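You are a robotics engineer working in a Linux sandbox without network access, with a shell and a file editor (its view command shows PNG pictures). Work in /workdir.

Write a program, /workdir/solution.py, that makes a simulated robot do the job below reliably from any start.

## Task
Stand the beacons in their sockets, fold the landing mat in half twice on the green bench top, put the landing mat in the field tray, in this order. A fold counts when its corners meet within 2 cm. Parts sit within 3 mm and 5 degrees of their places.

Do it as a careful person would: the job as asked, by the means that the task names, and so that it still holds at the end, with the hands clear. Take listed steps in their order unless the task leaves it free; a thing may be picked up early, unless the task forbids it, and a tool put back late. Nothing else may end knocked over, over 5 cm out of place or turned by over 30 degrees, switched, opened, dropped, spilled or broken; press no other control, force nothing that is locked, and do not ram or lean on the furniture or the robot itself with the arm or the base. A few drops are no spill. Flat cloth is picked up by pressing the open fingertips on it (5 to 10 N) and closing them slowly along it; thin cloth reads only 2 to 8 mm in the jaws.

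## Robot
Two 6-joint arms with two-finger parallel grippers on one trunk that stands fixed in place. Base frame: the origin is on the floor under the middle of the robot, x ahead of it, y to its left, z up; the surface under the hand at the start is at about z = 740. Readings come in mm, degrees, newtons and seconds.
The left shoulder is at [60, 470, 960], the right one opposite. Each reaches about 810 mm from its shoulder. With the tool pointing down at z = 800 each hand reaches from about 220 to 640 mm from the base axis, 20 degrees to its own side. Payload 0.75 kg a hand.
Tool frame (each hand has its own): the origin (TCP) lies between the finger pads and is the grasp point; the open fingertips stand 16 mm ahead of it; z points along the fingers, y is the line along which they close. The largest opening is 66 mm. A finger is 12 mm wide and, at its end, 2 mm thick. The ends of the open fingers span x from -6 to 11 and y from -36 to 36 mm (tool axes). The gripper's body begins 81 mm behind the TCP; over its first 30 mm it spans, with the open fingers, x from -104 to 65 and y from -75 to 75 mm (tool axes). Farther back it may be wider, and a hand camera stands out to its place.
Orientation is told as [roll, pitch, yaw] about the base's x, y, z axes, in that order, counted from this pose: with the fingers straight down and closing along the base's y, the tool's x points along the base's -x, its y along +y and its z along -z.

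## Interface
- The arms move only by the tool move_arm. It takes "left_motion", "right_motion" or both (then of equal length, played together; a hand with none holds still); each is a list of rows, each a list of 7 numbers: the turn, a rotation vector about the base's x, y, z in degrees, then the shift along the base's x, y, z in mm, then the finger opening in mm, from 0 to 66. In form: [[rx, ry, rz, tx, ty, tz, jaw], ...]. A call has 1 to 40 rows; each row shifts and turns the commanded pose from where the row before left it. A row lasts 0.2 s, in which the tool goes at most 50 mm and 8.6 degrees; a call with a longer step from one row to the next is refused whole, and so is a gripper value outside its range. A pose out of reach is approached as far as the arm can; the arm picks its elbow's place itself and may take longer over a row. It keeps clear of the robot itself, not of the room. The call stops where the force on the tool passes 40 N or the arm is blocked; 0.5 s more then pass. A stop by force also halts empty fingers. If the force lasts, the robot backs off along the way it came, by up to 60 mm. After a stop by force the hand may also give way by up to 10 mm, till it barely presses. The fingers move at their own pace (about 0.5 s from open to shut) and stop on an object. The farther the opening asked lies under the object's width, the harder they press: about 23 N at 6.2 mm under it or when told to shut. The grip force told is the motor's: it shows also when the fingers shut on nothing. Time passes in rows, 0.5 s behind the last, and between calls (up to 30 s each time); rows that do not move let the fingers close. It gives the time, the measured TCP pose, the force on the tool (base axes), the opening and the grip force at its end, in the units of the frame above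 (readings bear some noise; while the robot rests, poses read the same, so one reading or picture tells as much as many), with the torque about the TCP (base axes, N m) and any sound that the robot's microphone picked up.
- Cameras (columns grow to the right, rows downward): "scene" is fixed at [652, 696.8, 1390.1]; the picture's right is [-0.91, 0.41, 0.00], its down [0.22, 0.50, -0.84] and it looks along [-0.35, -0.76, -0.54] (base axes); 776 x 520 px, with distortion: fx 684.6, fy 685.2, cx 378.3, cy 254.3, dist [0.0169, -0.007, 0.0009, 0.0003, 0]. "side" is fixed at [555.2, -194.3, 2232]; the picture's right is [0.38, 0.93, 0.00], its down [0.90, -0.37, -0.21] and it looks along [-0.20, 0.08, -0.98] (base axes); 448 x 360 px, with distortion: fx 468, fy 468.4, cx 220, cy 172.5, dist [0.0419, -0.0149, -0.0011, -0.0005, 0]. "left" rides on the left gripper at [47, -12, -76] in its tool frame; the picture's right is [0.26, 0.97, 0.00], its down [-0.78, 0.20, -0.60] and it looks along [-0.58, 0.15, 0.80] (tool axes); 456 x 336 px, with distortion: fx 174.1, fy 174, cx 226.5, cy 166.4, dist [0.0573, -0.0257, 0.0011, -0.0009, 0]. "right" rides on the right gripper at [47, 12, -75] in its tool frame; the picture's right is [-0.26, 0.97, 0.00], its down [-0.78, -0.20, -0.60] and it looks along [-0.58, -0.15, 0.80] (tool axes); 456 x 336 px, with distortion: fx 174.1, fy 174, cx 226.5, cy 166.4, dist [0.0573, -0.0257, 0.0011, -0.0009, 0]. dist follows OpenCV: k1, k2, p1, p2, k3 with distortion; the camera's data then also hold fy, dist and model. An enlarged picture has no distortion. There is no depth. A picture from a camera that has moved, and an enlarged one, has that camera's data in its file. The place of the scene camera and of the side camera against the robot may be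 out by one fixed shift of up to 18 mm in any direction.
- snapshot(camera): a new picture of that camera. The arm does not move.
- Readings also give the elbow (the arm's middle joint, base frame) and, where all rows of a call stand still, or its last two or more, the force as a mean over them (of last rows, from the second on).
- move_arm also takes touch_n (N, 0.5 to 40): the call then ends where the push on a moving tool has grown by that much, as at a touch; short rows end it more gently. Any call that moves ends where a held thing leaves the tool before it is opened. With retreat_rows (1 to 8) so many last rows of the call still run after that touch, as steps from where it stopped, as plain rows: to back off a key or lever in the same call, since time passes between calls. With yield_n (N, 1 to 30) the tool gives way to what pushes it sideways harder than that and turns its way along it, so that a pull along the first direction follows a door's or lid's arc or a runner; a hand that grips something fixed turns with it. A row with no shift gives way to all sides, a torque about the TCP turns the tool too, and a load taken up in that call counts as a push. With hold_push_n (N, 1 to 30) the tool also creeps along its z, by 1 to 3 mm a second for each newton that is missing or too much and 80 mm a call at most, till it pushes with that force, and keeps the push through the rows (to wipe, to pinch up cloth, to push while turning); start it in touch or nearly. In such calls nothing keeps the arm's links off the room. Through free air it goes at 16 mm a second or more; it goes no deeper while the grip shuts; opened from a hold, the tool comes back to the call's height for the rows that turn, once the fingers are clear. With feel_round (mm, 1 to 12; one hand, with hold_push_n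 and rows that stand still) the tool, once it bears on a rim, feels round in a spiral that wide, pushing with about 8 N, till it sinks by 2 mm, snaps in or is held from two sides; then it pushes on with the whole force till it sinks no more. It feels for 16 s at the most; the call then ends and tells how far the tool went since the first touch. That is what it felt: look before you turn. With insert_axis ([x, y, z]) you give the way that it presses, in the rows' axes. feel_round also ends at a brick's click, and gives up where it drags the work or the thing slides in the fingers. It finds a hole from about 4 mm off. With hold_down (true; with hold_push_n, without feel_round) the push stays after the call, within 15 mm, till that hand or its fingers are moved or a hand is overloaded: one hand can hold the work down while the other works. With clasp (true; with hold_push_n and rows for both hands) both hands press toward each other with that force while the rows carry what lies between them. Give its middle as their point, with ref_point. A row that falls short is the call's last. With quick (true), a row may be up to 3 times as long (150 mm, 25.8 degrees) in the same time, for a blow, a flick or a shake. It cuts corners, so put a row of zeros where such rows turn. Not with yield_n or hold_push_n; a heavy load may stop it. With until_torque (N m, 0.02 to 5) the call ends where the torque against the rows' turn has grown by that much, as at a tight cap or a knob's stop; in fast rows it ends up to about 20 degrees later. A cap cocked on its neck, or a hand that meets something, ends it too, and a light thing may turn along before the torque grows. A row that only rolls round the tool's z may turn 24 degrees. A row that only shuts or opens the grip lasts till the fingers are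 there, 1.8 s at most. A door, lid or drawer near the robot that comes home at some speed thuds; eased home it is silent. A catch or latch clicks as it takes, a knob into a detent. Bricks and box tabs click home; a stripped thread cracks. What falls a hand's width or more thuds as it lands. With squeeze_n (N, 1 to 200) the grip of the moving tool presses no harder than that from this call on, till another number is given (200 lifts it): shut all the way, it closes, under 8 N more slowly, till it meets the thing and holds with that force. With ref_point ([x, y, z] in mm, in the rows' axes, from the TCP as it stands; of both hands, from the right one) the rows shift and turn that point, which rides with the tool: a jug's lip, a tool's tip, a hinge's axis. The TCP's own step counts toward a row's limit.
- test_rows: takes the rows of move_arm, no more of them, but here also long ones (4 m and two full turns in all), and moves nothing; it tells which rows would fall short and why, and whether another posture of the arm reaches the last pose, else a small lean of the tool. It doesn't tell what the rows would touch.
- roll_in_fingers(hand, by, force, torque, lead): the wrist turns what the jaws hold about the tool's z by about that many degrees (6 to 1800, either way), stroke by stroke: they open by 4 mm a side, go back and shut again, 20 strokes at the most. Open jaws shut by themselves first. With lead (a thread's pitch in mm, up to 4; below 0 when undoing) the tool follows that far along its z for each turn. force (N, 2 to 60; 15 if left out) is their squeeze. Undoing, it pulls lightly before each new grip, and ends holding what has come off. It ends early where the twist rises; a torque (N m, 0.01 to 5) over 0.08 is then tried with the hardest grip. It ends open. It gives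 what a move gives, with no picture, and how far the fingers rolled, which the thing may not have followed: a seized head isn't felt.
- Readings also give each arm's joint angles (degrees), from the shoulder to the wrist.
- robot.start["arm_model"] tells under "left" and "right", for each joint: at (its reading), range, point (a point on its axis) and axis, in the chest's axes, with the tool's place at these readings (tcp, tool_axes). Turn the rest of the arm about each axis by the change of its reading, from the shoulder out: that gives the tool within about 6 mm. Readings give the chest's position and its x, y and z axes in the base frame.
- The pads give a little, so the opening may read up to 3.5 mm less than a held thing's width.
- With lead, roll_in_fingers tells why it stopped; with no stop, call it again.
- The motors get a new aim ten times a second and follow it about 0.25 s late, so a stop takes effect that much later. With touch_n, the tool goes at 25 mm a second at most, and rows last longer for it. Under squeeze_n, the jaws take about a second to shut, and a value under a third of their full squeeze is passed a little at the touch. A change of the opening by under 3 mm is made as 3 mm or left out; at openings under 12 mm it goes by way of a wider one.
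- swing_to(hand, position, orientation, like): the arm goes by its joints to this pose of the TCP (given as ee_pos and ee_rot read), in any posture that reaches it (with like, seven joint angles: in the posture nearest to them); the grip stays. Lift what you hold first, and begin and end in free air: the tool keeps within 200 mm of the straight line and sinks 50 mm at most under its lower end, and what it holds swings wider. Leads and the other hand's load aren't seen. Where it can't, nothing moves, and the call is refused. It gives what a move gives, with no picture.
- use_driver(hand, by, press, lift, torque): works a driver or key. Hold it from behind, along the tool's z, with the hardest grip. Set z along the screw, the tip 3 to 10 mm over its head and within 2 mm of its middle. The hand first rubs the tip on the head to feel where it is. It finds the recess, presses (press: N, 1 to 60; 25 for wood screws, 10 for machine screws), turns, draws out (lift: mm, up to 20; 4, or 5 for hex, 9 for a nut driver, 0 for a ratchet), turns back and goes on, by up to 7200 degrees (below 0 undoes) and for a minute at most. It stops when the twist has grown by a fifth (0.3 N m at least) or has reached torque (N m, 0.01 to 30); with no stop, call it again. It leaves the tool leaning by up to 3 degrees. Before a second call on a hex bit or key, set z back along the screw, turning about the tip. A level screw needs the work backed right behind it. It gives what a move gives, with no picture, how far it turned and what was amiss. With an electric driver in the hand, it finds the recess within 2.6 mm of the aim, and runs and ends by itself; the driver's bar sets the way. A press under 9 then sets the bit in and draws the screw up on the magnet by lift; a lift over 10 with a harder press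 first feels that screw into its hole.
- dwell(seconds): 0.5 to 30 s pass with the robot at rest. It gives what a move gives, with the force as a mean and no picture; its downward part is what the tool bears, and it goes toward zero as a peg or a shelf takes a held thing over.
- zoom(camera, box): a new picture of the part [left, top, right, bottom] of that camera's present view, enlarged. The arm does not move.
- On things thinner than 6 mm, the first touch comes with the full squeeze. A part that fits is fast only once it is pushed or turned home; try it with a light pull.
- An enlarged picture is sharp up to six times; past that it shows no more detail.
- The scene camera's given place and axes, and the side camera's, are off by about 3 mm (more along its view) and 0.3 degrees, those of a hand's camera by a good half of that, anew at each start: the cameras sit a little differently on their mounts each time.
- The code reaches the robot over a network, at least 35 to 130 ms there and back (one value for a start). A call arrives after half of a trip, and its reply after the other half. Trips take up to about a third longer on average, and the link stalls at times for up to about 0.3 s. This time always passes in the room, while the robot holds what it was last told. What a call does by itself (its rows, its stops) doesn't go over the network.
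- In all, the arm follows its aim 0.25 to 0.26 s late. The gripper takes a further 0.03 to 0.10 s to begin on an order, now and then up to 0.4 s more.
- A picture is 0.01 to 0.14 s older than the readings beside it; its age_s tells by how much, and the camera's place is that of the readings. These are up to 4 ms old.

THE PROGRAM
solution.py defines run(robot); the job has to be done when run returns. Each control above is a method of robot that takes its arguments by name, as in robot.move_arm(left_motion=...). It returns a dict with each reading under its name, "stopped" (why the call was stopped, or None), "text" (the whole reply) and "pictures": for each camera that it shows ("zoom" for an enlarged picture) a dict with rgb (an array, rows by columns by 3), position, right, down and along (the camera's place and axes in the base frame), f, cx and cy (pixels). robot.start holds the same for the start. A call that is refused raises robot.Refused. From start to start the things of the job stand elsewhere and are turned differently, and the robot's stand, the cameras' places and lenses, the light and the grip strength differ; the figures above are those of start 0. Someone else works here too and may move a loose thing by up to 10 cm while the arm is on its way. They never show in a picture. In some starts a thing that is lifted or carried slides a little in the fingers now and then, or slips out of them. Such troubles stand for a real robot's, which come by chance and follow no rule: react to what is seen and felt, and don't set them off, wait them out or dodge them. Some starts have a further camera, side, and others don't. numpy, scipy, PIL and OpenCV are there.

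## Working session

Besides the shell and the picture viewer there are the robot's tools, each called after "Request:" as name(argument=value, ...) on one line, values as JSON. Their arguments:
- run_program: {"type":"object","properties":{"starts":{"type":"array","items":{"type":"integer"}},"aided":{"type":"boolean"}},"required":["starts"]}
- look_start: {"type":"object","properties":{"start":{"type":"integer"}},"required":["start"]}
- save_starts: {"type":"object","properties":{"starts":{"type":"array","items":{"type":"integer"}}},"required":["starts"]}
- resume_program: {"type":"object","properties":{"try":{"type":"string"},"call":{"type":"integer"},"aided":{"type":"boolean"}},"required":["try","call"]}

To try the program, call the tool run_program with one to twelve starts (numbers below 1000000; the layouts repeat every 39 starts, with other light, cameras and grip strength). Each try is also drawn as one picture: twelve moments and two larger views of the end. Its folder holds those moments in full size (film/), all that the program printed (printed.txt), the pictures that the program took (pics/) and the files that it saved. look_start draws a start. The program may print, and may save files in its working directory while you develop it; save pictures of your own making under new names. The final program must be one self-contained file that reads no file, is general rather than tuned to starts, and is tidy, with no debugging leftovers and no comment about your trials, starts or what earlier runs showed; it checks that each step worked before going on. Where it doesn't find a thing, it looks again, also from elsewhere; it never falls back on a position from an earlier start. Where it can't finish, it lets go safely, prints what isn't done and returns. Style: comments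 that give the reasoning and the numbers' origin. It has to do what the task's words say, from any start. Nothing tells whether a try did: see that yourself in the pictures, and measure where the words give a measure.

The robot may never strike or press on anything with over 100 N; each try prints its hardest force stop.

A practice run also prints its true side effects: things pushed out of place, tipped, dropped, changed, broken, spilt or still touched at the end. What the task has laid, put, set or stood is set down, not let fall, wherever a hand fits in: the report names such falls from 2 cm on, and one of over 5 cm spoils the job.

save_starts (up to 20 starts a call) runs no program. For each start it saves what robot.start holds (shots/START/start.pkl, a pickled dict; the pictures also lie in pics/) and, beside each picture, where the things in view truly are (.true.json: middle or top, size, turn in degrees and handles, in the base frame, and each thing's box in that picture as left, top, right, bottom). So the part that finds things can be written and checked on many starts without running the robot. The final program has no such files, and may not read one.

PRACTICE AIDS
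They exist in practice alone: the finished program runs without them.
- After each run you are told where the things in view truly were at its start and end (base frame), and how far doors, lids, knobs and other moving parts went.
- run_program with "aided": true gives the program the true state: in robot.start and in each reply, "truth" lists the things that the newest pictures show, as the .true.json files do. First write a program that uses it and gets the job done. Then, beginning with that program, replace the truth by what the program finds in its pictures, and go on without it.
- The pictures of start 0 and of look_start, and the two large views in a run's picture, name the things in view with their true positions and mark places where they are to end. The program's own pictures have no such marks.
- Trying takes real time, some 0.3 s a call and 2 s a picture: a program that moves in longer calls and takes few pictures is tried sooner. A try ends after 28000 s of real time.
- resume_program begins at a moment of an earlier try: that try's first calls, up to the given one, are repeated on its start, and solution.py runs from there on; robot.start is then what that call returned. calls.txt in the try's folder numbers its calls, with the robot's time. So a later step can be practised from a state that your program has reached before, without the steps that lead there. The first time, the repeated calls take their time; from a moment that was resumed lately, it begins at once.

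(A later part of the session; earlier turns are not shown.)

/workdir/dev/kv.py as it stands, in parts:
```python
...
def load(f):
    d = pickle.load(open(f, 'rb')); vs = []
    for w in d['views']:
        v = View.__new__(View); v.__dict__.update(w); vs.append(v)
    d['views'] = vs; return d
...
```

Request:
run_program(starts=[1,17,3,6,7,20,11,14,16,19,24,33], aided=true)

```text
start 1: the program ran to its end; ended at 238 s after 236 calls; force stops 0; side effects: none; picture: runs/028_start1/film.png
truly, at the start (base frame, mm): landing beacon middle [468.0, -121.0, 769.0], turned 71.0 degrees; landing beacon middle [392.0, -150.0, 769.0], turned -169.0 degrees; landing beacon middle [476.0, -273.0, 769.0], turned -33.0 degrees; landing mat middle [494.0, 86.0, 746.0], its own corners [[301.0, 219.0, 740.0], [343.0, -115.0, 753.0], [621.0, 99.0, 741.0], [659.0, 259.0, 740.0]], 81% lying open; green bench top top [548.0, -120.0, 740.0], turned -90.0 degrees; field tray top [426.0, -445.0, 744.0], turned -90.0 degrees; field tray middle [399.0, -445.0, 754.0], turned -90.0 degrees
truly, at the end (base frame, mm): landing beacon middle [273.0, -374.0, 773.0], turned 74.0 degrees; landing beacon middle [274.0, -446.0, 773.0], turned -167.0 degrees; landing beacon middle [274.0, -519.0, 773.0], turned -31.0 degrees; landing mat middle [375.0, 11.0, 750.0], its own corners [[451.0, 14.0, 743.0], [457.0, 21.0, 745.0], [307.0, -33.0, 759.0], [440.0, 17.0, 740.0]], 17% lying open; green bench top top [548.0, -120.0, 740.0], turned -90.0 degrees; field tray top [426.0, -445.0, 744.0], turned -90.0 degrees; field tray middle [399.0, -445.0, 754.0], turned -90.0 degrees
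GAVE UP fold 2

start 17: the program ran to its end; ended at 263 s after 239 calls; force stops 0; side effects: none; picture: runs/028_start17/film.png
truly, at the start (base frame, mm): landing beacon middle [424.0, -99.0, 769.0], turned 54.0 degrees; landing beacon middle [465.0, -223.0, 769.0], turned 15.0 degrees; landing beacon middle [271.0, -117.0, 769.0], turned -71.0 degrees; landing mat middle [494.0, 101.0, 746.0], its own corners [[324.0, 262.0, 740.0], [314.0, -74.0, 753.0], [621.0, 95.0, 741.0], [683.0, 245.0, 740.0]], 81% lying open; green bench top top [548.0, -120.0, 740.0], turned -90.0 degrees; field tray top [426.0, -445.0, 744.0], turned -90.0 degrees; field tray middle [399.0, -445.0, 754.0], turned -90.0 degrees
truly, at the end (base frame, mm): landing beacon middle [273.0, -375.0, 773.0], turned 53.0 degrees; landing beacon middle [273.0, -519.0, 773.0], turned 15.0 degrees; landing beacon middle [273.0, -447.0, 773.0], turned -71.0 degrees; landing mat middle [377.0, 36.0, 750.0], its own corners [[459.0, 38.0, 753.0], [436.0, 38.0, 746.0], [332.0, -7.0, 759.0], [433.0, 42.0, 740.0]], 17% lying open; green bench top top [548.0, -120.0, 740.0], turned -90.0 degrees; field tray top [426.0, -446.0, 744.0], turned -90.0 degrees; field tray middle [399.0, -446.0, 754.0], turned -90.0 degrees
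GAVE UP fold 2

start 3: the program ran to its end; ended at 362 s after 326 calls; force stops 3, the hardest at 159 N; side effects: none; picture: runs/028_start3/film.png
truly, at the start (base frame, mm): landing beacon middle [329.0, -92.0, 770.0], turned -7.0 degrees; landing beacon middle [402.0, -257.0, 769.0], turned 87.0 degrees; landing beacon middle [287.0, -202.0, 769.0], turned 90.0 degrees; landing mat middle [461.0, 110.0, 746.0], its own corners [[249.0, 216.0, 740.0], [343.0, -113.0, 740.0], [581.0, 135.0, 741.0], [598.0, 306.0, 740.0]], 84% lying open; green bench top top [548.0, -120.0, 740.0], turned -90.0 degrees; field tray top [426.0, -445.0, 744.0], turned -90.0 degrees; field tray middle [399.0, -445.0, 754.0], turned -90.0 degrees
truly, at the end (base frame, mm): landing beacon middle [276.0, -359.0, 773.0], turned 0.0 degrees; landing beacon middle [276.0, -502.0, 773.0], turned 89.0 degrees; landing beacon middle [276.0, -430.0, 773.0], turned 90.0 degrees; landing mat middle [299.0, -509.0, 791.0], its own corners [[338.0, -480.0, 748.0], [307.0, -482.0, 772.0], [237.0, -492.0, 783.0], [364.0, -536.0, 783.0]], 10% lying open; green bench top top [548.0, -120.0, 740.0], turned -90.0 degrees; field tray top [430.0, -429.0, 744.0], turned -90.0 degrees; field tray middle [403.0, -429.0, 754.0], turned -90.0 degrees

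start 6: the program ran to its end; ended at 269 s after 259 calls; force stops 0; side effects: none; picture: runs/028_start6/film.png
truly, at the start (base frame, mm): landing beacon middle [551.0, -129.0, 769.0], turned 43.0 degrees; landing beacon middle [634.0, -231.0, 769.0], turned -40.0 degrees; landing beacon middle [537.0, -257.0, 769.0], turned 158.0 degrees; landing mat middle [409.0, 155.0, 746.0], its own corners [[208.0, 274.0, 740.0], [273.0, -57.0, 751.0], [534.0, 176.0, 741.0], [562.0, 339.0, 740.0]], 82% lying open; green bench top top [548.0, -120.0, 740.0], turned -90.0 degrees; field tray top [426.0, -445.0, 744.0], turned -90.0 degrees; field tray middle [399.0, -445.0, 754.0], turned -90.0 degrees
truly, at the end (base frame, mm): landing beacon middle [273.0, -373.0, 773.0], turned 44.0 degrees; landing beacon middle [274.0, -445.0, 773.0], turned -54.0 degrees; landing beacon middle [273.0, -516.0, 773.0], turned 160.0 degrees; landing mat middle [339.0, 3.0, 750.0], its own corners [[388.0, 47.0, 742.0], [390.0, 33.0, 745.0], [345.0, -29.0, 752.0], [402.0, 45.0, 740.0]], 15% lying open; green bench top top [548.0, -120.0, 740.0], turned -90.0 degrees; field tray top [426.0, -445.0, 744.0], turned -90.0 degrees; field tray middle [399.0, -445.0, 754.0], turned -90.0 degrees
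GAVE UP fold 2

start 7: the program ran to its end; ended at 236 s after 229 calls; force stops 0; side effects: none; picture: runs/028_start7/film.png
truly, at the start (base frame, mm): landing beacon middle [272.0, -239.0, 769.0], turned 27.0 degrees; landing beacon middle [366.0, -99.0, 769.0], turned -70.0 degrees; landing beacon middle [423.0, -178.0, 769.0], turned 81.0 degrees; landing mat middle [480.0, 147.0, 746.0], its own corners [[300.0, 297.0, 740.0], [312.0, -40.0, 753.0], [608.0, 149.0, 741.0], [660.0, 304.0, 740.0]], 81% lying open; green bench top top [548.0, -120.0, 740.0], turned -90.0 degrees; field tray top [426.0, -445.0, 744.0], turned -90.0 degrees; field tray middle [399.0, -445.0, 754.0], turned -90.0 degrees
truly, at the end (base frame, mm): landing beacon middle [274.0, -517.0, 773.0], turned 20.0 degrees; landing beacon middle [273.0, -372.0, 773.0], turned -73.0 degrees; landing beacon middle [273.0, -444.0, 773.0], turned 80.0 degrees; landing mat middle [353.0, 14.0, 751.0], its own corners [[438.0, 47.0, 740.0], [434.0, 23.0, 741.0], [308.0, -47.0, 765.0], [430.0, 32.0, 740.0]], 16% lying open; green bench top top [548.0, -120.0, 740.0], turned -90.0 degrees; field tray top [426.0, -445.0, 744.0], turned -90.0 degrees; field tray middle [399.0, -445.0, 754.0], turned -90.0 degrees
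GAVE UP fold 2

start 20: the program ran to its end; ended at 354 s after 340 calls; force stops 0; side effects: none; picture: runs/028_start20/film.png
truly, at the start (base frame, mm): landing beacon middle [581.0, -246.0, 769.0], turned 111.0 degrees; landing beacon middle [480.0, -294.0, 769.0], turned 92.0 degrees; landing beacon middle [421.0, -218.0, 769.0], turned 106.0 degrees; landing mat middle [477.0, 102.0, 746.0], its own corners [[311.0, 267.0, 740.0], [294.0, -69.0, 752.0], [604.0, 93.0, 741.0], [670.0, 243.0, 740.0]], 82% lying open; green bench top top [548.0, -170.0, 740.0], turned -90.0 degrees; field tray top [426.0, -495.0, 744.0], turned -90.0 degrees; field tray middle [399.0, -495.0, 754.0], turned -90.0 degrees
truly, at the end (base frame, mm): landing beacon middle [278.0, -421.0, 773.0], turned 112.0 degrees; landing beacon middle [278.0, -565.0, 773.0], turned 92.0 degrees; landing beacon middle [277.0, -493.0, 773.0], turned 106.0 degrees; landing mat middle [504.0, -417.0, 753.0], its own corners [[488.0, -372.0, 745.0], [491.0, -372.0, 757.0], [552.0, -377.0, 752.0], [518.0, -480.0, 744.0]], 12% lying open; green bench top top [548.0, -170.0, 740.0], turned -90.0 degrees; field tray top [431.0, -493.0, 744.0], turned -90.0 degrees; field tray middle [404.0, -493.0, 754.0], turned -90.0 degrees

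start 11: the program ran to its end; ended at 371 s after 359 calls; force stops 0; side effects: none; picture: runs/028_start11/film.png
truly, at the start (base frame, mm): landing beacon middle [335.0, -239.0, 769.0], turned 69.0 degrees; landing beacon middle [434.0, -226.0, 769.0], turned 67.0 degrees; landing beacon middle [502.0, -154.0, 769.0], turned 67.0 degrees; landing mat middle [448.0, 129.0, 746.0], its own corners [[281.0, 293.0, 740.0], [266.0, -44.0, 751.0], [574.0, 120.0, 741.0], [640.0, 271.0, 740.0]], 82% lying open; green bench top top [548.0, -120.0, 740.0], turned -90.0 degrees; field tray top [426.0, -445.0, 744.0], turned -90.0 degrees; field tray middle [399.0, -445.0, 754.0], turned -90.0 degrees
truly, at the end (base frame, mm): landing beacon middle [281.0, -513.0, 773.0], turned 75.0 degrees; landing beacon middle [280.0, -442.0, 773.0], turned 62.0 degrees; landing beacon middle [279.0, -370.0, 773.0], turned 69.0 degrees; landing mat middle [501.0, -351.0, 753.0], its own corners [[554.0, -334.0, 756.0], [529.0, -326.0, 744.0], [543.0, -318.0, 746.0], [551.0, -334.0, 744.0]], 10% lying open; green bench top top [548.0, -120.0, 740.0], turned -90.0 degrees; field tray top [433.0, -440.0, 744.0], turned -90.0 degrees; field tray middle [406.0, -440.0, 754.0], turned -90.0 degrees
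Trying again: the beacon is no longer where it stood

start 14: the program ran to its end; ended at 339 s after 323 calls; force stops 0; side effects: none; picture: runs/028_start14/film.png
truly, at the start (base frame, mm): landing beacon middle [407.0, -307.0, 769.0], turned -122.0 degrees; landing beacon middle [339.0, -234.0, 769.0], turned -28.0 degrees; landing beacon middle [316.0, -157.0, 769.0], turned 126.0 degrees; landing mat middle [469.0, 65.0, 746.0], its own corners [[307.0, 235.0, 740.0], [281.0, -102.0, 751.0], [596.0, 51.0, 741.0], [665.0, 204.0, 740.0]], 82% lying open; green bench top top [548.0, -170.0, 740.0], turned -90.0 degrees; field tray top [426.0, -495.0, 744.0], turned -90.0 degrees; field tray middle [399.0, -495.0, 754.0], turned -90.0 degrees
truly, at the end (base frame, mm): landing beacon middle [275.0, -566.0, 773.0], turned -122.0 degrees; landing beacon middle [274.0, -494.0, 773.0], turned -14.0 degrees; landing beacon middle [274.0, -422.0, 773.0], turned 127.0 degrees; landing mat middle [507.0, -411.0, 754.0], its own corners [[549.0, -381.0, 744.0], [499.0, -372.0, 756.0], [549.0, -379.0, 749.0], [549.0, -394.0, 744.0]], 10% lying open; green bench top top [548.0, -170.0, 740.0], turned -90.0 degrees; field tray top [427.0, -494.0, 744.0], turned -90.0 degrees; field tray middle [400.0, -494.0, 754.0], turned -90.0 degrees

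start 16: the program ran to its end; ended at 346 s after 337 calls; force stops 1, the hardest at 40 N; side effects: none; picture: runs/028_start16/film.png
truly, at the start (base frame, mm): landing beacon middle [328.0, -244.0, 769.0], turned -168.0 degrees; landing beacon middle [367.0, -95.0, 769.0], turned 20.0 degrees; landing beacon middle [492.0, -114.0, 769.0], turned 45.0 degrees; landing mat middle [456.0, 183.0, 746.0], its own corners [[251.0, 296.0, 740.0], [327.0, -33.0, 752.0], [581.0, 209.0, 741.0], [603.0, 371.0, 740.0]], 82% lying open; green bench top top [548.0, -120.0, 740.0], turned -90.0 degrees; field tray top [426.0, -445.0, 744.0], turned -90.0 degrees; field tray middle [399.0, -445.0, 754.0], turned -90.0 degrees
truly, at the end (base frame, mm): landing beacon middle [276.0, -514.0, 773.0], turned -165.0 degrees; landing beacon middle [275.0, -442.0, 773.0], turned 19.0 degrees; landing beacon middle [274.0, -371.0, 773.0], turned 47.0 degrees; landing mat middle [503.0, -365.0, 753.0], its own corners [[544.0, -324.0, 744.0], [540.0, -317.0, 754.0], [548.0, -324.0, 748.0], [525.0, -349.0, 744.0]], 11% lying open; green bench top top [548.0, -120.0, 740.0], turned -90.0 degrees; field tray top [429.0, -440.0, 744.0], turned -89.0 degrees; field tray middle [402.0, -441.0, 754.0], turned -89.0 degrees

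start 19: the program ran to its end; ended at 248 s after 234 calls; force stops 0; side effects: none; picture: runs/028_start19/film.png
truly, at the start (base frame, mm): landing beacon middle [316.0, -177.0, 769.0], turned -125.0 degrees; landing beacon middle [485.0, -252.0, 769.0], turned 173.0 degrees; landing beacon middle [488.0, -166.0, 769.0], turned -165.0 degrees; landing mat middle [478.0, 93.0, 746.0], its own corners [[282.0, 221.0, 740.0], [333.0, -113.0, 753.0], [604.0, 109.0, 741.0], [638.0, 269.0, 740.0]], 81% lying open; green bench top top [548.0, -120.0, 740.0], turned -90.0 degrees; field tray top [426.0, -445.0, 744.0], turned -90.0 degrees; field tray middle [399.0, -445.0, 754.0], turned -90.0 degrees
truly, at the end (base frame, mm): landing beacon middle [271.0, -500.0, 773.0], turned 150.0 degrees; landing beacon middle [274.0, -429.0, 773.0], turned 156.0 degrees; landing beacon middle [277.0, -357.0, 773.0], turned -167.0 degrees; landing mat middle [380.0, 54.0, 751.0], its own corners [[463.0, 33.0, 744.0], [444.0, 75.0, 747.0], [294.0, 34.0, 755.0], [441.0, 36.0, 740.0]], 19% lying open; green bench top top [548.0, -120.0, 740.0], turned -90.0 degrees; field tray top [427.0, -434.0, 744.0], turned -92.0 degrees; field tray middle [400.0, -433.0, 754.0], turned -92.0 degrees
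Trying again: the beacon is no longer where it stood
GAVE UP fold 2

start 24: the program ran to its end; ended at 375 s after 338 calls; force stops 0; side effects: none; picture: runs/028_start24/film.png
truly, at the start (base frame, mm): landing beacon middle [364.0, -251.0, 769.0], turned 166.0 degrees; landing beacon middle [421.0, -139.0, 769.0], turned 14.0 degrees; landing beacon middle [504.0, -220.0, 769.0], turned 31.0 degrees; landing mat middle [472.0, 88.0, 746.0], its own corners [[341.0, 282.0, 740.0], [258.0, -44.0, 752.0], [594.0, 55.0, 741.0], [688.0, 189.0, 740.0]], 81% lying open; green bench top top [548.0, -120.0, 740.0], turned -90.0 degrees; field tray top [426.0, -445.0, 744.0], turned -90.0 degrees; field tray middle [399.0, -445.0, 754.0], turned -90.0 degrees
truly, at the end (base frame, mm): landing beacon middle [274.0, -515.0, 773.0], turned 165.0 degrees; landing beacon middle [274.0, -371.0, 773.0], turned 15.0 degrees; landing beacon middle [275.0, -443.0, 773.0], turned 31.0 degrees; landing mat middle [505.0, -351.0, 753.0], its own corners [[549.0, -345.0, 746.0], [537.0, -341.0, 763.0], [542.0, -339.0, 753.0], [545.0, -338.0, 745.0]], 8% lying open; green bench top top [548.0, -120.0, 740.0], turned -90.0 degrees; field tray top [427.0, -443.0, 744.0], turned -90.0 degrees; field tray middle [400.0, -443.0, 754.0], turned -90.0 degrees
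Trying again: the beacon is no longer where it stood

start 33: the program ran to its end; ended at 245 s after 237 calls; force stops 0; side effects: none; picture: runs/028_start33/film.png
truly, at the start (base frame, mm): landing beacon middle [564.0, -150.0, 769.0], turned -107.0 degrees; landing beacon middle [364.0, -136.0, 769.0], turned 24.0 degrees; landing beacon middle [494.0, -253.0, 769.0], turned 145.0 degrees; landing mat middle [409.0, 142.0, 746.0], its own corners [[268.0, 329.0, 740.0], [203.0, -2.0, 751.0], [533.0, 114.0, 741.0], [620.0, 254.0, 740.0]], 81% lying open; green bench top top [548.0, -120.0, 740.0], turned -90.0 degrees; field tray top [426.0, -445.0, 744.0], turned -90.0 degrees; field tray middle [399.0, -445.0, 754.0], turned -90.0 degrees
truly, at the end (base frame, mm): landing beacon middle [273.0, -371.0, 773.0], turned -106.0 degrees; landing beacon middle [273.0, -443.0, 773.0], turned 23.0 degrees; landing beacon middle [273.0, -516.0, 773.0], turned 145.0 degrees; landing mat middle [367.0, 63.0, 753.0], its own corners [[444.0, 25.0, 749.0], [426.0, 88.0, 771.0], [428.0, 99.0, 759.0], [431.0, 21.0, 740.0]], 18% lying open; green bench top top [548.0, -120.0, 740.0], turned -90.0 degrees; field tray top [426.0, -444.0, 744.0], turned -90.0 degrees; field tray middle [399.0, -444.0, 754.0], turned -90.0 degrees
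GAVE UP fold 2
```

```bash
cd /workdir; for s in 1 6 11 19 17 7 14 24 3 20 16 33; do echo == $s; grep -E '^(VAR|FOLD1|F2=|F2 rel|S0=|S1=|IN=|JIG=|  DOWN|  SHUT|  EASED|  aim .*rel|AIM2 )' runs/028_start$s/log.txt | sed 's/, /,/g; s/ tips \[[-0-9,]*\] spread/ sp/' | cut -c1-125 | awk '/^AIM2/{n++; if(n==1)next} /DOWN|SHUT/{k++; if(k>2)next} {print}'; done
```

```text
== 1
VAR 54.0 -8.0 back 50
FOLD1 err [-3,-4,12] [-4,-3,10] open 0.44
  DOWN [[1,316,10],[3,-33,0],[9,-30,0],[4,319,0]] sp 352
  SHUT 1.8 [[16,287,11],[-1,-5,0],[6,-4,0],[14,294,0]] sp 299
  EASED [[22,286,11],[-1,-8,13],[5,-15,0],[20,293,1]] sp 308
AIM2 False [456,44] true [[448,38,11],[438,-23,99],[296,-43,13],[438,44,0]] tips [439,-14,840] gap 24
  aim [448,44] rel [[1,-4,1],[2,-8,8],[-138,-80,22],[-9,0,0]]
F2= [[37,9,3],[43,16,5],[-107,-38,19],[26,12,0]] at [411,0] spread 160 flat 159 open 0.17
F2 rel tips [[1,-33,3],[7,-26,5],[-144,-80,19],[-10,-30,0]]
== 6
VAR 54.0 -8.0 plain 50
FOLD1 err [-13,-6,7] [-6,-5,5] open 0.39
  DOWN [[7,313,10],[5,-33,1],[11,-28,0],[20,318,2]] sp 352
  SHUT 2.2 [[16,285,11],[4,-5,1],[9,-3,0],[27,288,1]] sp 294
  EASED [[21,284,10],[4,-5,17],[9,-10,0],[33,288,0]] sp 299
AIM2 True [386,43] true [[381,44,12],[379,-21,98],[312,-57,24],[391,45,2]] tips [376,-17,842] gap 25
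  aim [380,43] rel [[1,3,8],[4,-4,10],[-47,-74,13],[13,2,0]]
F2= [[7,23,2],[9,9,5],[-36,-53,12],[21,21,0]] at [372,24] spread 94 flat 94 open 0.15
F2 rel tips [[0,4,2],[2,-10,5],[-43,-72,12],[14,2,0]]
== 11
VAR 54.0 -8.0 back 65
FOLD1 err [14,1,0] [-8,7,10] open 0.45
  DOWN [[14,314,0],[8,-29,2],[13,-35,0],[-1,311,0]] sp 349
  SHUT 1.9 [[24,285,1],[1,-10,7],[8,-2,0],[6,283,0]] sp 296
  EASED [[26,281,0],[3,-10,18],[8,-4,16],[11,278,0]] sp 293
AIM2 False [439,108] true [[442,34,6],[432,38,94],[432,48,83],[428,28,0]] tips [433,47,839] gap 30
  aim [434,108] rel [[10,-71,2],[-2,-8,7],[2,9,2],[-3,-84,0]]
F2= [[5,-17,2],[-1,17,5],[5,29,0],[-8,-29,0]] at [434,48] spread 60 flat 60 open 0.17
F2 rel tips [[7,-76,2],[1,-41,5],[7,-29,0],[-6,-88,0]]
S0= [[5,2,2],[-3,2,7],[5,11,1],[-6,-14,0]] at [431,55] spread 27 flat 27 open 0.15
S1= [[3,-4,4],[-2,0,9],[4,7,1],[-6,-3,0]] at [431,49] spread 14 flat 14 open 0.13
IN= [[-1,-24,7],[1,35,22],[9,16,18],[-10,-28,4]] at [505,-459] spread 66 flat 64 open 0.17
JIG= [[10,-6,16],[-15,2,4],[-1,10,6],[7,-6,4]] at [544,-328] spread 29 flat 26 open 0.1
== 19
VAR 54.0 -8.0 plain 65
FOLD1 err [16,-1,7] [-2,7,2] open 0.46
  DOWN [[37,321,7],[10,-25,2],[11,-31,0],[23,320,0]] sp 353
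  SHUT 1.8 [[43,290,7],[1,-7,6],[9,-7,0],[28,290,0]] sp 301
  EASED [[50,287,7],[0,-6,20],[6,-13,0],[34,287,0]] sp 303
AIM2 False [447,99] true [[460,38,8],[436,24,109],[285,13,30],[436,45,0]] tips [434,36,841] gap 24
  aim [441,99] rel [[20,-60,4],[0,-12,15],[-149,-59,16],[-2,-57,0]]
F2= [[53,-12,4],[33,31,7],[-116,-11,15],[31,-9,0]] at [407,50] spread 169 flat 169 open 0.19
F2 rel tips [[20,-60,4],[1,-18,7],[-149,-59,15],[-2,-57,0]]
== 17
VAR 66.0 -8.0 back 50
FOLD1 err [-7,-5,11] [-1,0,1] open 0.42
  DOWN [[6,308,7],[13,-43,1],[13,-43,0],[15,313,0]] sp 356
  SHUT 3.3 [[19,278,11],[10,-35,5],[10,-17,0],[25,281,0]] sp 316
  EASED [[28,275,12],[12,-34,16],[12,-26,0],[32,278,0]] sp 312
AIM2 False [425,107] true [[444,58,17],[422,23,85],[320,-12,17],[428,59,0]] tips [416,49,837] gap 27
  aim [417,107] rel [[27,-49,19],[12,-31,6],[-87,-100,16],[12,-50,0]]
F2= [[44,10,13],[21,10,6],[-83,-35,19],[18,14,0]] at [410,32] spread 135 flat 135 open 0.17
F2 rel tips [[37,-64,13],[14,-64,6],[-90,-109,19],[11,-60,0]]
== 7
VAR 66.0 -8.0 plain 50
FOLD1 err [-6,10,6] [-1,3,7] open 0.41
  DOWN [[16,312,6],[9,-39,4],[9,-42,0],[23,302,0]] sp 354
  SHUT 1.9 [[31,279,6],[8,-16,1],[5,-6,0],[35,268,0]] sp 296
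  EASED [[37,278,6],[9,-16,15],[5,-15,0],[40,269,0]] sp 295
AIM2 True [433,42] true [[437,42,7],[427,-27,85],[290,-52,6],[428,30,0]] tips [423,-13,836] gap 26
  aim [427,42] rel [[9,2,6],[6,-13,4],[-121,-91,25],[1,-12,0]]
F2= [[36,33,0],[32,9,1],[-95,-61,25],[28,18,0]] at [402,13] spread 163 flat 161 open 0.16
F2 rel tips [[9,3,0],[5,-21,1],[-121,-91,25],[1,-12,0]]
== 14
VAR 66.0 -8.0 back 65
FOLD1 err [-6,2,14] [-20,4,5] open 0.44
  DOWN [[20,308,14],[-4,-35,1],[17,-40,0],[27,307,0]] sp 348
  SHUT 2.2 [[34,276,14],[-6,-2,0],[16,1,0],[38,273,0]] sp 282
  EASED [[39,271,14],[-7,-4,15],[16,-2,13],[43,268,0]] sp 279
AIM2 False [412,84] true [[423,7,14],[396,25,93],[419,27,87],[423,5,0]] tips [401,26,836] gap 28
  aim [405,84] rel [[16,-73,14],[-7,-3,5],[19,3,5],[15,-81,0]]
F2= [[2,-27,13],[-15,25,4],[13,32,0],[0,-30,0]] at [413,18] spread 62 flat 62 open 0.16
F2 rel tips [[12,-92,13],[-6,-41,4],[22,-34,0],[10,-95,0]]
S0= [[3,-21,10],[-15,20,3],[12,24,0],[-1,-24,0]] at [413,11] spread 50 flat 50 open 0.16
S1= [[6,-8,5],[-16,17,6],[8,5,0],[2,-13,0]] at [414,13] spread 36 flat 35 open 0.16
IN= [[12,-17,5],[-28,41,19],[13,6,17],[4,-30,4]] at [473,-473] spread 78 flat 77 open 0.18
JIG= [[13,1,4],[-37,10,16],[13,3,9],[12,-13,4]] at [530,-384] spread 56 flat 55 open 0.1
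== 24
VAR 66.0 -8.0 plain 65
FOLD1 err [14,-2,5] [3,2,10] open 0.42
  DOWN [[31,313,5],[7,-41,8],[3,-41,0],[18,315,0]] sp 356
  SHUT 2.1 [[39,280,4],[4,-16,1],[0,-6,0],[25,281,0]] sp 298
  EASED [[46,275,5],[6,-15,10],[0,-5,10],[32,275,0]] sp 293
AIM2 False [428,101] true [[435,23,3],[418,32,87],[417,40,93],[418,31,0]] tips [418,42,838] gap 23
  aim [423,101] rel [[8,-78,5],[-2,-11,3],[-1,-1,12],[-9,-73,0]]
F2= [[9,-35,6],[-2,27,2],[0,39,10],[-8,-31,0]] at [422,60] spread 76 flat 76 open 0.17
F2 rel tips [[8,-77,6],[-3,-14,2],[-1,-2,10],[-9,-73,0]]
S0= [[8,-29,5],[0,22,2],[1,36,3],[-10,-29,0]] at [424,58] spread 67 flat 67 open 0.17
S1= [[9,-24,5],[1,19,1],[0,33,2],[-9,-27,0]] at [424,55] spread 61 flat 61 open 0.17
IN= [[2,-13,7],[6,13,6],[1,24,6],[-9,-25,4]] at [491,-456] spread 50 flat 50 open 0.14
JIG= [[5,-4,7],[-7,-1,23],[0,2,12],[2,2,5]] at [543,-343] spread 20 flat 12 open 0.08
== 3
VAR 66.0 3.0 back 50
FOLD1 err [7,-8,10] [6,0,9] open 0.47
  DOWN [[18,316,10],[0,-26,8],[-5,-26,0],[11,325,1]] sp 351
  SHUT 1.8 [[28,282,9],[-4,3,7],[-8,3,2],[21,285,0]] sp 284
  EASED [[33,278,8],[-4,3,23],[-8,2,18],[26,282,0]] sp 282
AIM2 False [456,91] true [[453,36,7],[441,39,109],[437,40,105],[450,35,0]] tips [447,34,840] gap 28
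  aim [448,91] rel [[9,-56,0],[-2,0,24],[-5,3,19],[2,-58,0]]
F2= [[8,-15,1],[-4,14,14],[-3,15,6],[0,-15,0]] at [451,42] spread 34 flat 32 open 0.17
F2 rel tips [[10,-64,1],[-2,-35,14],[-1,-34,6],[2,-64,0]]
S0= [[0,-1,1],[2,-5,13],[4,10,1],[-5,-5,0]] at [449,39] spread 19 flat 18 open 0.15
S1= [[4,-5,1],[-1,-6,6],[1,10,1],[-5,0,0]] at [448,37] spread 17 flat 16 open 0.15
IN= [[7,-14,6],[8,37,18],[-2,23,10],[-14,-46,4]] at [498,-464] spread 86 flat 85 open 0.17
JIG= [[27,18,9],[-5,16,32],[-75,6,43],[52,-39,43]] at [309,-505] spread 134 flat 134 open 0.1
== 20
VAR 66.0 3.0 plain 50
FOLD1 err [1,-2,5] [-9,9,14] open 0.43
  DOWN [[17,316,5],[-4,-20,13],[6,-29,0],[17,317,0]] sp 346
  SHUT 1.9 [[34,277,4],[-3,-3,22],[5,-2,2],[31,278,0]] sp 283
  EASED [[38,273,4],[-3,-2,41],[5,-2,20],[37,272,0]] sp 281
AIM2 False [419,102] true [[422,42,5],[408,32,116],[414,37,96],[420,35,0]] tips [407,40,839] gap 25
  aim [410,102] rel [[5,-61,5],[-5,-11,26],[4,-1,7],[4,-71,0]]
F2= [[2,-22,5],[-5,18,14],[2,35,1],[0,-30,0]] at [415,61] spread 65 flat 65 open 0.18
F2 rel tips [[5,-64,5],[-2,-24,14],[5,-7,1],[3,-72,0]]
S0= [[2,-13,4],[-7,8,11],[2,27,1],[2,-21,0]] at [415,60] spread 48 flat 48 open 0.16
S1= [[5,-6,2],[-5,6,11],[1,11,1],[-1,-11,0]] at [416,64] spread 22 flat 22 open 0.14
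IN= [[-45,21,6],[-4,35,16],[24,20,9],[26,-75,4]] at [453,-438] spread 119 flat 119 open 0.15
JIG= [[-24,28,5],[-21,28,18],[40,23,12],[6,-80,4]] at [515,-407] spread 112 flat 112 open 0.12
== 16
VAR 66.0 3.0 back 65
FOLD1 err [5,-4,12] [-8,14,27] open 0.41
  DOWN [[-3,320,13],[10,-14,27],[20,-28,0],[-8,324,0]] sp 353
  SHUT 2.1 [[18,284,11],[9,-3,28],[13,0,0],[9,288,0]] sp 292
  EASED [[25,280,11],[10,-4,42],[13,0,14],[16,284,0]] sp 291
AIM2 False [404,102] true [[430,-2,11],[414,29,123],[414,39,98],[422,9,0]] tips [400,40,842] gap 24
  aim [398,102] rel [[33,-100,11],[9,-15,32],[13,0,9],[25,-96,0]]
F2= [[8,-34,11],[-5,20,21],[-3,39,0],[0,-25,0]] at [419,23] spread 75 flat 74 open 0.17
F2 rel tips [[30,-114,11],[16,-59,21],[18,-40,0],[22,-105,0]]
S0= [[6,-32,11],[-3,14,1],[-1,42,0],[-3,-23,0]] at [421,18] spread 75 flat 74 open 0.17
S1= [[2,-31,11],[2,18,9],[1,35,0],[-5,-23,0]] at [422,12] spread 67 flat 66 open 0.17
IN= [[5,2,4],[13,17,19],[7,11,5],[-24,-29,4]] at [475,-404] spread 61 flat 59 open 0.13
JIG= [[5,5,4],[1,12,14],[9,5,8],[-14,-21,4]] at [535,-335] spread 37 flat 35 open 0.11
== 33
VAR 66.0 3.0 plain 65
FOLD1 err [9,-4,9] [0,2,12] open 0.44
  DOWN [[18,320,9],[3,-26,12],[5,-28,0],[9,324,0]] sp 352
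  SHUT 1.9 [[30,281,9],[-4,-2,16],[0,-1,1],[21,283,0]] sp 287
  EASED [[38,275,9],[-3,-2,33],[1,-1,18],[29,278,0]] sp 284
AIM2 False [438,92] true [[448,17,9],[425,27,113],[428,31,99],[436,18,0]] tips [429,32,840] gap 23
  aim [430,92] rel [[15,-72,9],[-8,-7,24],[-2,0,12],[3,-76,0]]
F2= [[12,-33,9],[-6,30,31],[-4,41,19],[-1,-37,0]] at [435,53] spread 80 flat 78 open 0.18
F2 rel tips [[16,-72,9],[-2,-9,31],[0,2,19],[3,-76,0]]
```

```bash
cd /workdir; F=""; for s in 1 11 24 20; do F="$F $(ls runs/028_start$s/k*_F1.pkl runs/028_start$s/k*_HELD2.pkl runs/028_start$s/k*_BEFORE2.pkl runs/028_start$s/k*_F2.pkl)"; done; python3 dev/kv.py 4 420 1 $F
```

```text
(no output)
```

View /workdir/view/a.png

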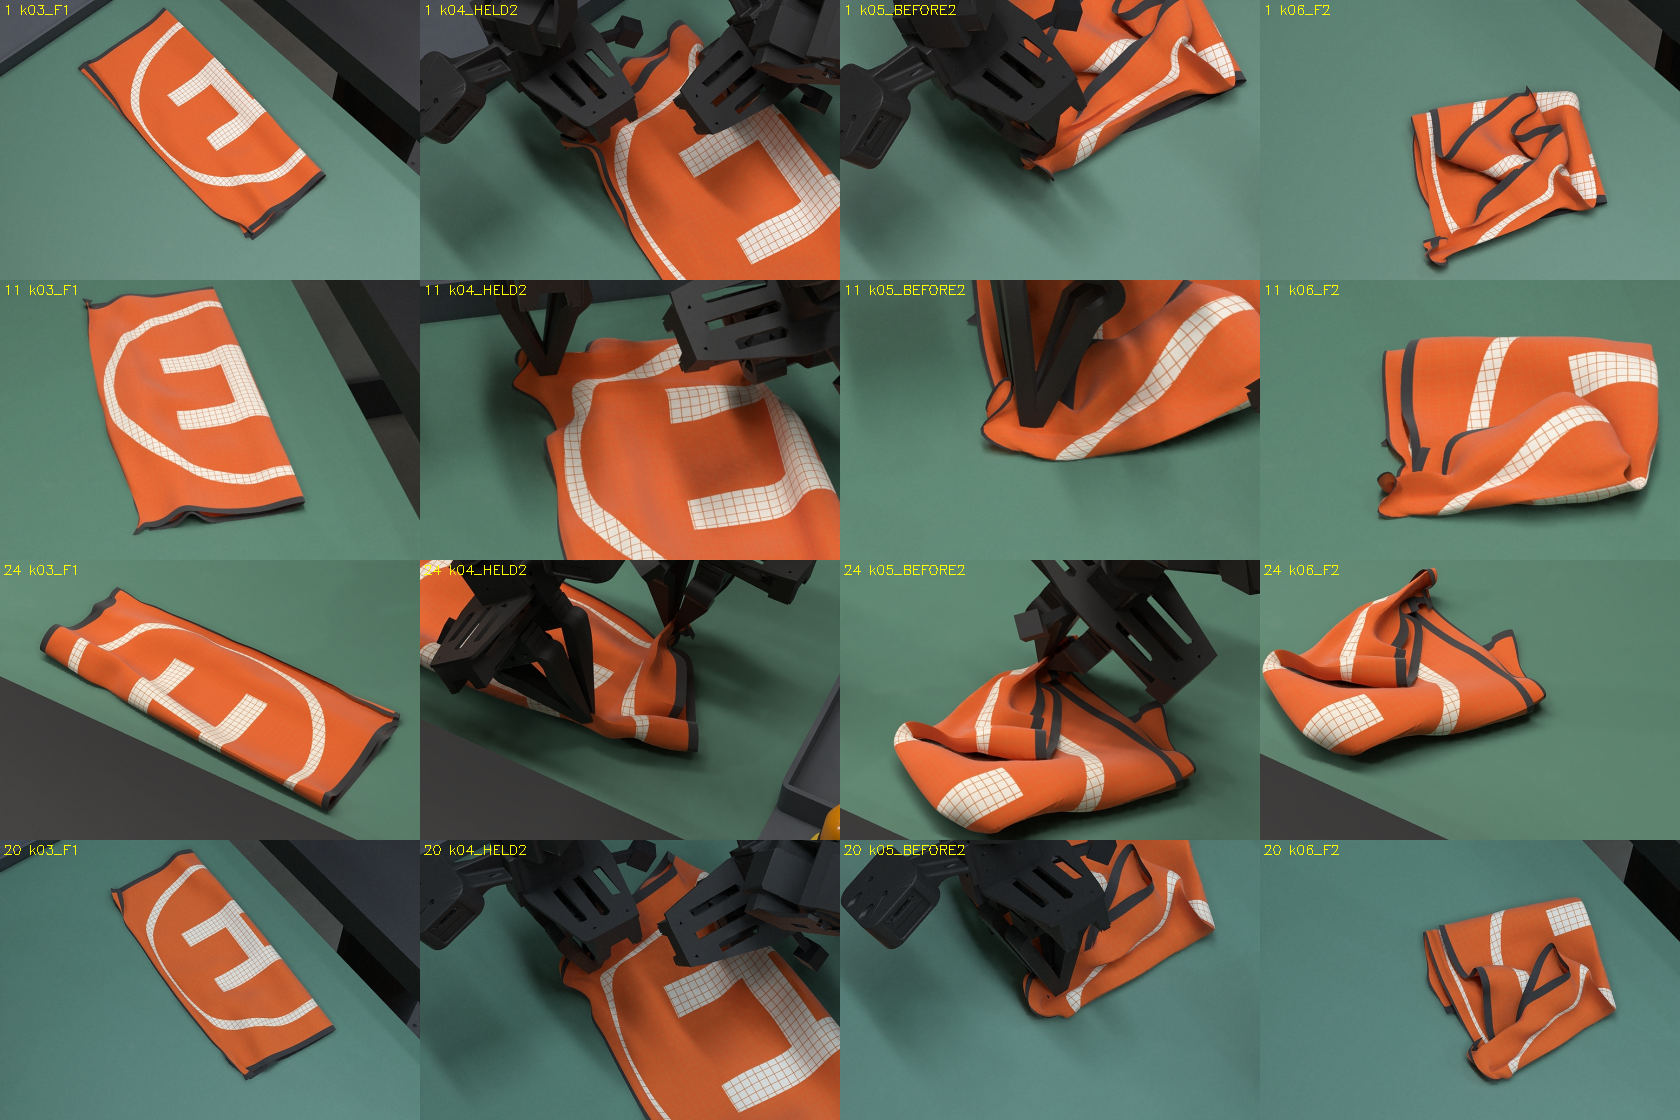

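```bash
cd /workdir; cp src/60_fold.py dev/old_60_028.py
python3 - <<'E'
import pickle,glob,numpy as np
np.set_printoptions(linewidth=200)
for run in ('027','024'):
  for d in sorted(glob.glob('/workdir/runs/%s_start*'%run)):
    fs=sorted(glob.glob(d+'/k*.pkl')); tags=[f.split('_',2)[-1].split('/')[-1] for f in fs]
    out=[]
    for f in fs:
        tag=f.split('/')[-1][4:-4]
        if tag in ('HANG2','LAID2','F2'):
            k=pickle.load(open(f,'rb')); o=k['own']; t=k['tips']['right']-[0,0,740]
            if tag=='HANG2': out.append('hang rel R '+str(np.round(o-t).astype(int).tolist()).replace(', ',',')+' span %d'%(t[0]-k['tips']['left'][0]))
            if tag=='LAID2': out.append('laid '+str(np.round(o-[t[0],t[1],0]).astype(int).tolist()).replace(', ',','))
    if out: print(d[14:],*out)
E
```

```text
027_start1 hang rel R [[14,9,-121],[-5,-16,-139],[2,-2,-151],[4,-2,-118]] span 99 laid [[-1,128,4],[-19,126,0],[-16,144,9],[-10,120,3]]
027_start11 hang rel R [[-23,24,-125],[-28,-16,-138],[-15,4,-139],[-25,13,-131]] span 119 laid [[-12,128,12],[-22,123,0],[-3,129,7],[-18,127,8]]
027_start14 hang rel R [[-18,25,-136],[-31,-13,-127],[-57,-10,-150],[-55,-4,-150]] span 104 laid [[4,138,2],[-19,119,8],[-57,140,0],[-59,141,1]]
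027_start16 hang rel R [[32,19,-132],[-25,-22,-143],[-5,-8,-131],[7,6,-138]] span 114 laid [[14,139,0],[-36,122,0],[-11,122,3],[0,136,0]]
027_start17 hang rel R [[-10,15,-131],[-14,-33,-140],[-2,5,-162],[-28,-3,-143]] span 91 laid [[-18,134,17],[-18,130,9],[-10,156,24],[-29,137,11]]
027_start19 hang rel R [[-2,10,-117],[-32,-41,-121],[-7,-22,-131],[-16,-7,-120]] span 101 laid [[-3,128,10],[-34,101,0],[-10,116,0],[-25,124,0]]
027_start20 hang rel R [[-38,28,-124],[-25,-26,-138],[-20,-9,-146],[-42,14,-141]] span 92 laid [[2,128,16],[-25,116,9],[-6,142,0],[-18,139,14]]
027_start24 hang rel R [[-2,29,-123],[-57,-44,-135],[-66,-20,-162],[-120,-9,-162]] span 101 laid [[-8,131,0],[-87,94,5],[-84,152,4],[-136,154,0]]
027_start3 hang rel R [[16,26,-117],[-25,-13,-143],[-29,-48,-162],[-50,-39,-162]] span 94 laid [[30,130,3],[-57,136,0],[-55,113,0],[-82,148,0]]
027_start33 hang rel R [[-33,26,-130],[-45,-36,-140],[-47,-24,-161],[-56,-17,-147]] span 95 laid [[-25,129,18],[-69,98,0],[-62,130,0],[-61,123,3]]
027_start6 hang rel R [[-17,21,-134],[-17,-21,-137],[20,-17,-132],[-5,-5,-125]] span 83 laid [[-21,132,19],[-31,128,1],[2,125,7],[-18,114,6]]
027_start7 hang rel R [[16,28,-140],[-28,-12,-142],[-101,-84,-155],[-70,-54,-155]] span 104 laid [[-9,135,2],[-41,121,0],[-103,92,7],[-111,147,0]]
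024_start1 hang rel R [[15,30,-120],[5,-5,-132],[32,2,-129],[17,10,-134]] span 95 laid [[0,139,3],[-15,115,0],[-8,129,0],[-24,141,4]]
024_start11 hang rel R [[-18,-3,-135],[-18,-45,-136],[7,-23,-143],[-27,-9,-126]] span 98 laid [[20,-94,15],[-21,-134,22],[5,-134,0],[-4,-110,6]]
024_start14 hang rel R [[-4,12,-133],[-49,-39,-127],[-13,-2,-145],[-18,3,-146]] span 99 laid [[38,-104,0],[-41,-130,34],[-1,-138,0],[-7,-130,0]]
024_start16 hang rel R [[17,28,-136],[-11,-19,-144],[-1,-10,-141],[-10,4,-144]] span 101 laid [[6,134,1],[-25,118,1],[-12,105,20],[-26,122,3]]
024_start17 hang rel R [[19,11,-128],[6,-18,-119],[14,-3,-133],[7,5,-134]] span 99 laid [[10,146,9],[-3,115,0],[3,126,8],[-5,137,14]]
024_start19 hang rel R [[32,8,-126],[-10,-35,-126],[9,-28,-135],[18,-17,-134]] span 88 laid [[25,140,0],[-17,109,1],[-4,121,7],[7,140,0]]
024_start20 hang rel R [[-2,24,-130],[5,-23,-144],[-71,-71,-189],[-59,2,-189]] span 89 laid [[-2,130,8],[-36,110,0],[-67,129,1],[-68,182,39]]
024_start24 hang rel R [[-7,52,-127],[-31,-65,-123],[-30,-20,-138],[-15,35,-124]] span 78 laid [[61,-80,0],[-32,-121,47],[3,-139,26],[18,-114,0]]
024_start3 hang rel R [[6,32,-129],[-28,-21,-137],[-18,0,-139],[-17,3,-135]] span 92 laid [[56,-90,3],[-9,-127,10],[12,-124,0],[13,-113,0]]
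024_start33 hang rel R [[-11,14,-128],[-59,-33,-115],[-45,-16,-126],[-20,-26,-122]] span 90 laid [[22,-100,17],[-33,-125,9],[-19,-124,1],[8,-100,2]]
024_start6 hang rel R [[-24,19,-132],[-12,-29,-130],[-12,-14,-129],[-41,8,-140]] span 107 laid [[-1,-111,1],[-9,-137,16],[-9,-129,0],[-21,-121,0]]
024_start7 hang rel R [[14,33,-142],[25,-5,-143],[-85,-83,-188],[-97,-37,-188]] span 87 laid [[-11,141,0],[-20,124,5],[-73,101,0],[-101,155,8]]
```

```bash
cd /workdir; F=""; for s in 1 11 16 19 20 33 6 17; do F="$F $(ls runs/027_start$s/k*_F2.pkl)"; done; python3 dev/kv.py 4 420 0,1 $F; ls runs/024_start1/*.pkl | xargs -n1 basename | tr '\n' ' '
```

```text
k01_CLOSED.pkl k02_HANG.pkl k03_LAID.pkl k04_BEFORE.pkl k05_F1.pkl k06_CLOSED.pkl k07_MID70.pkl k08_HANG2.pkl k09_LAID2.pkl k10_F2.pkl k11_SPINE.pkl k12_CARRIED.pkl k13_end.pkl 
```

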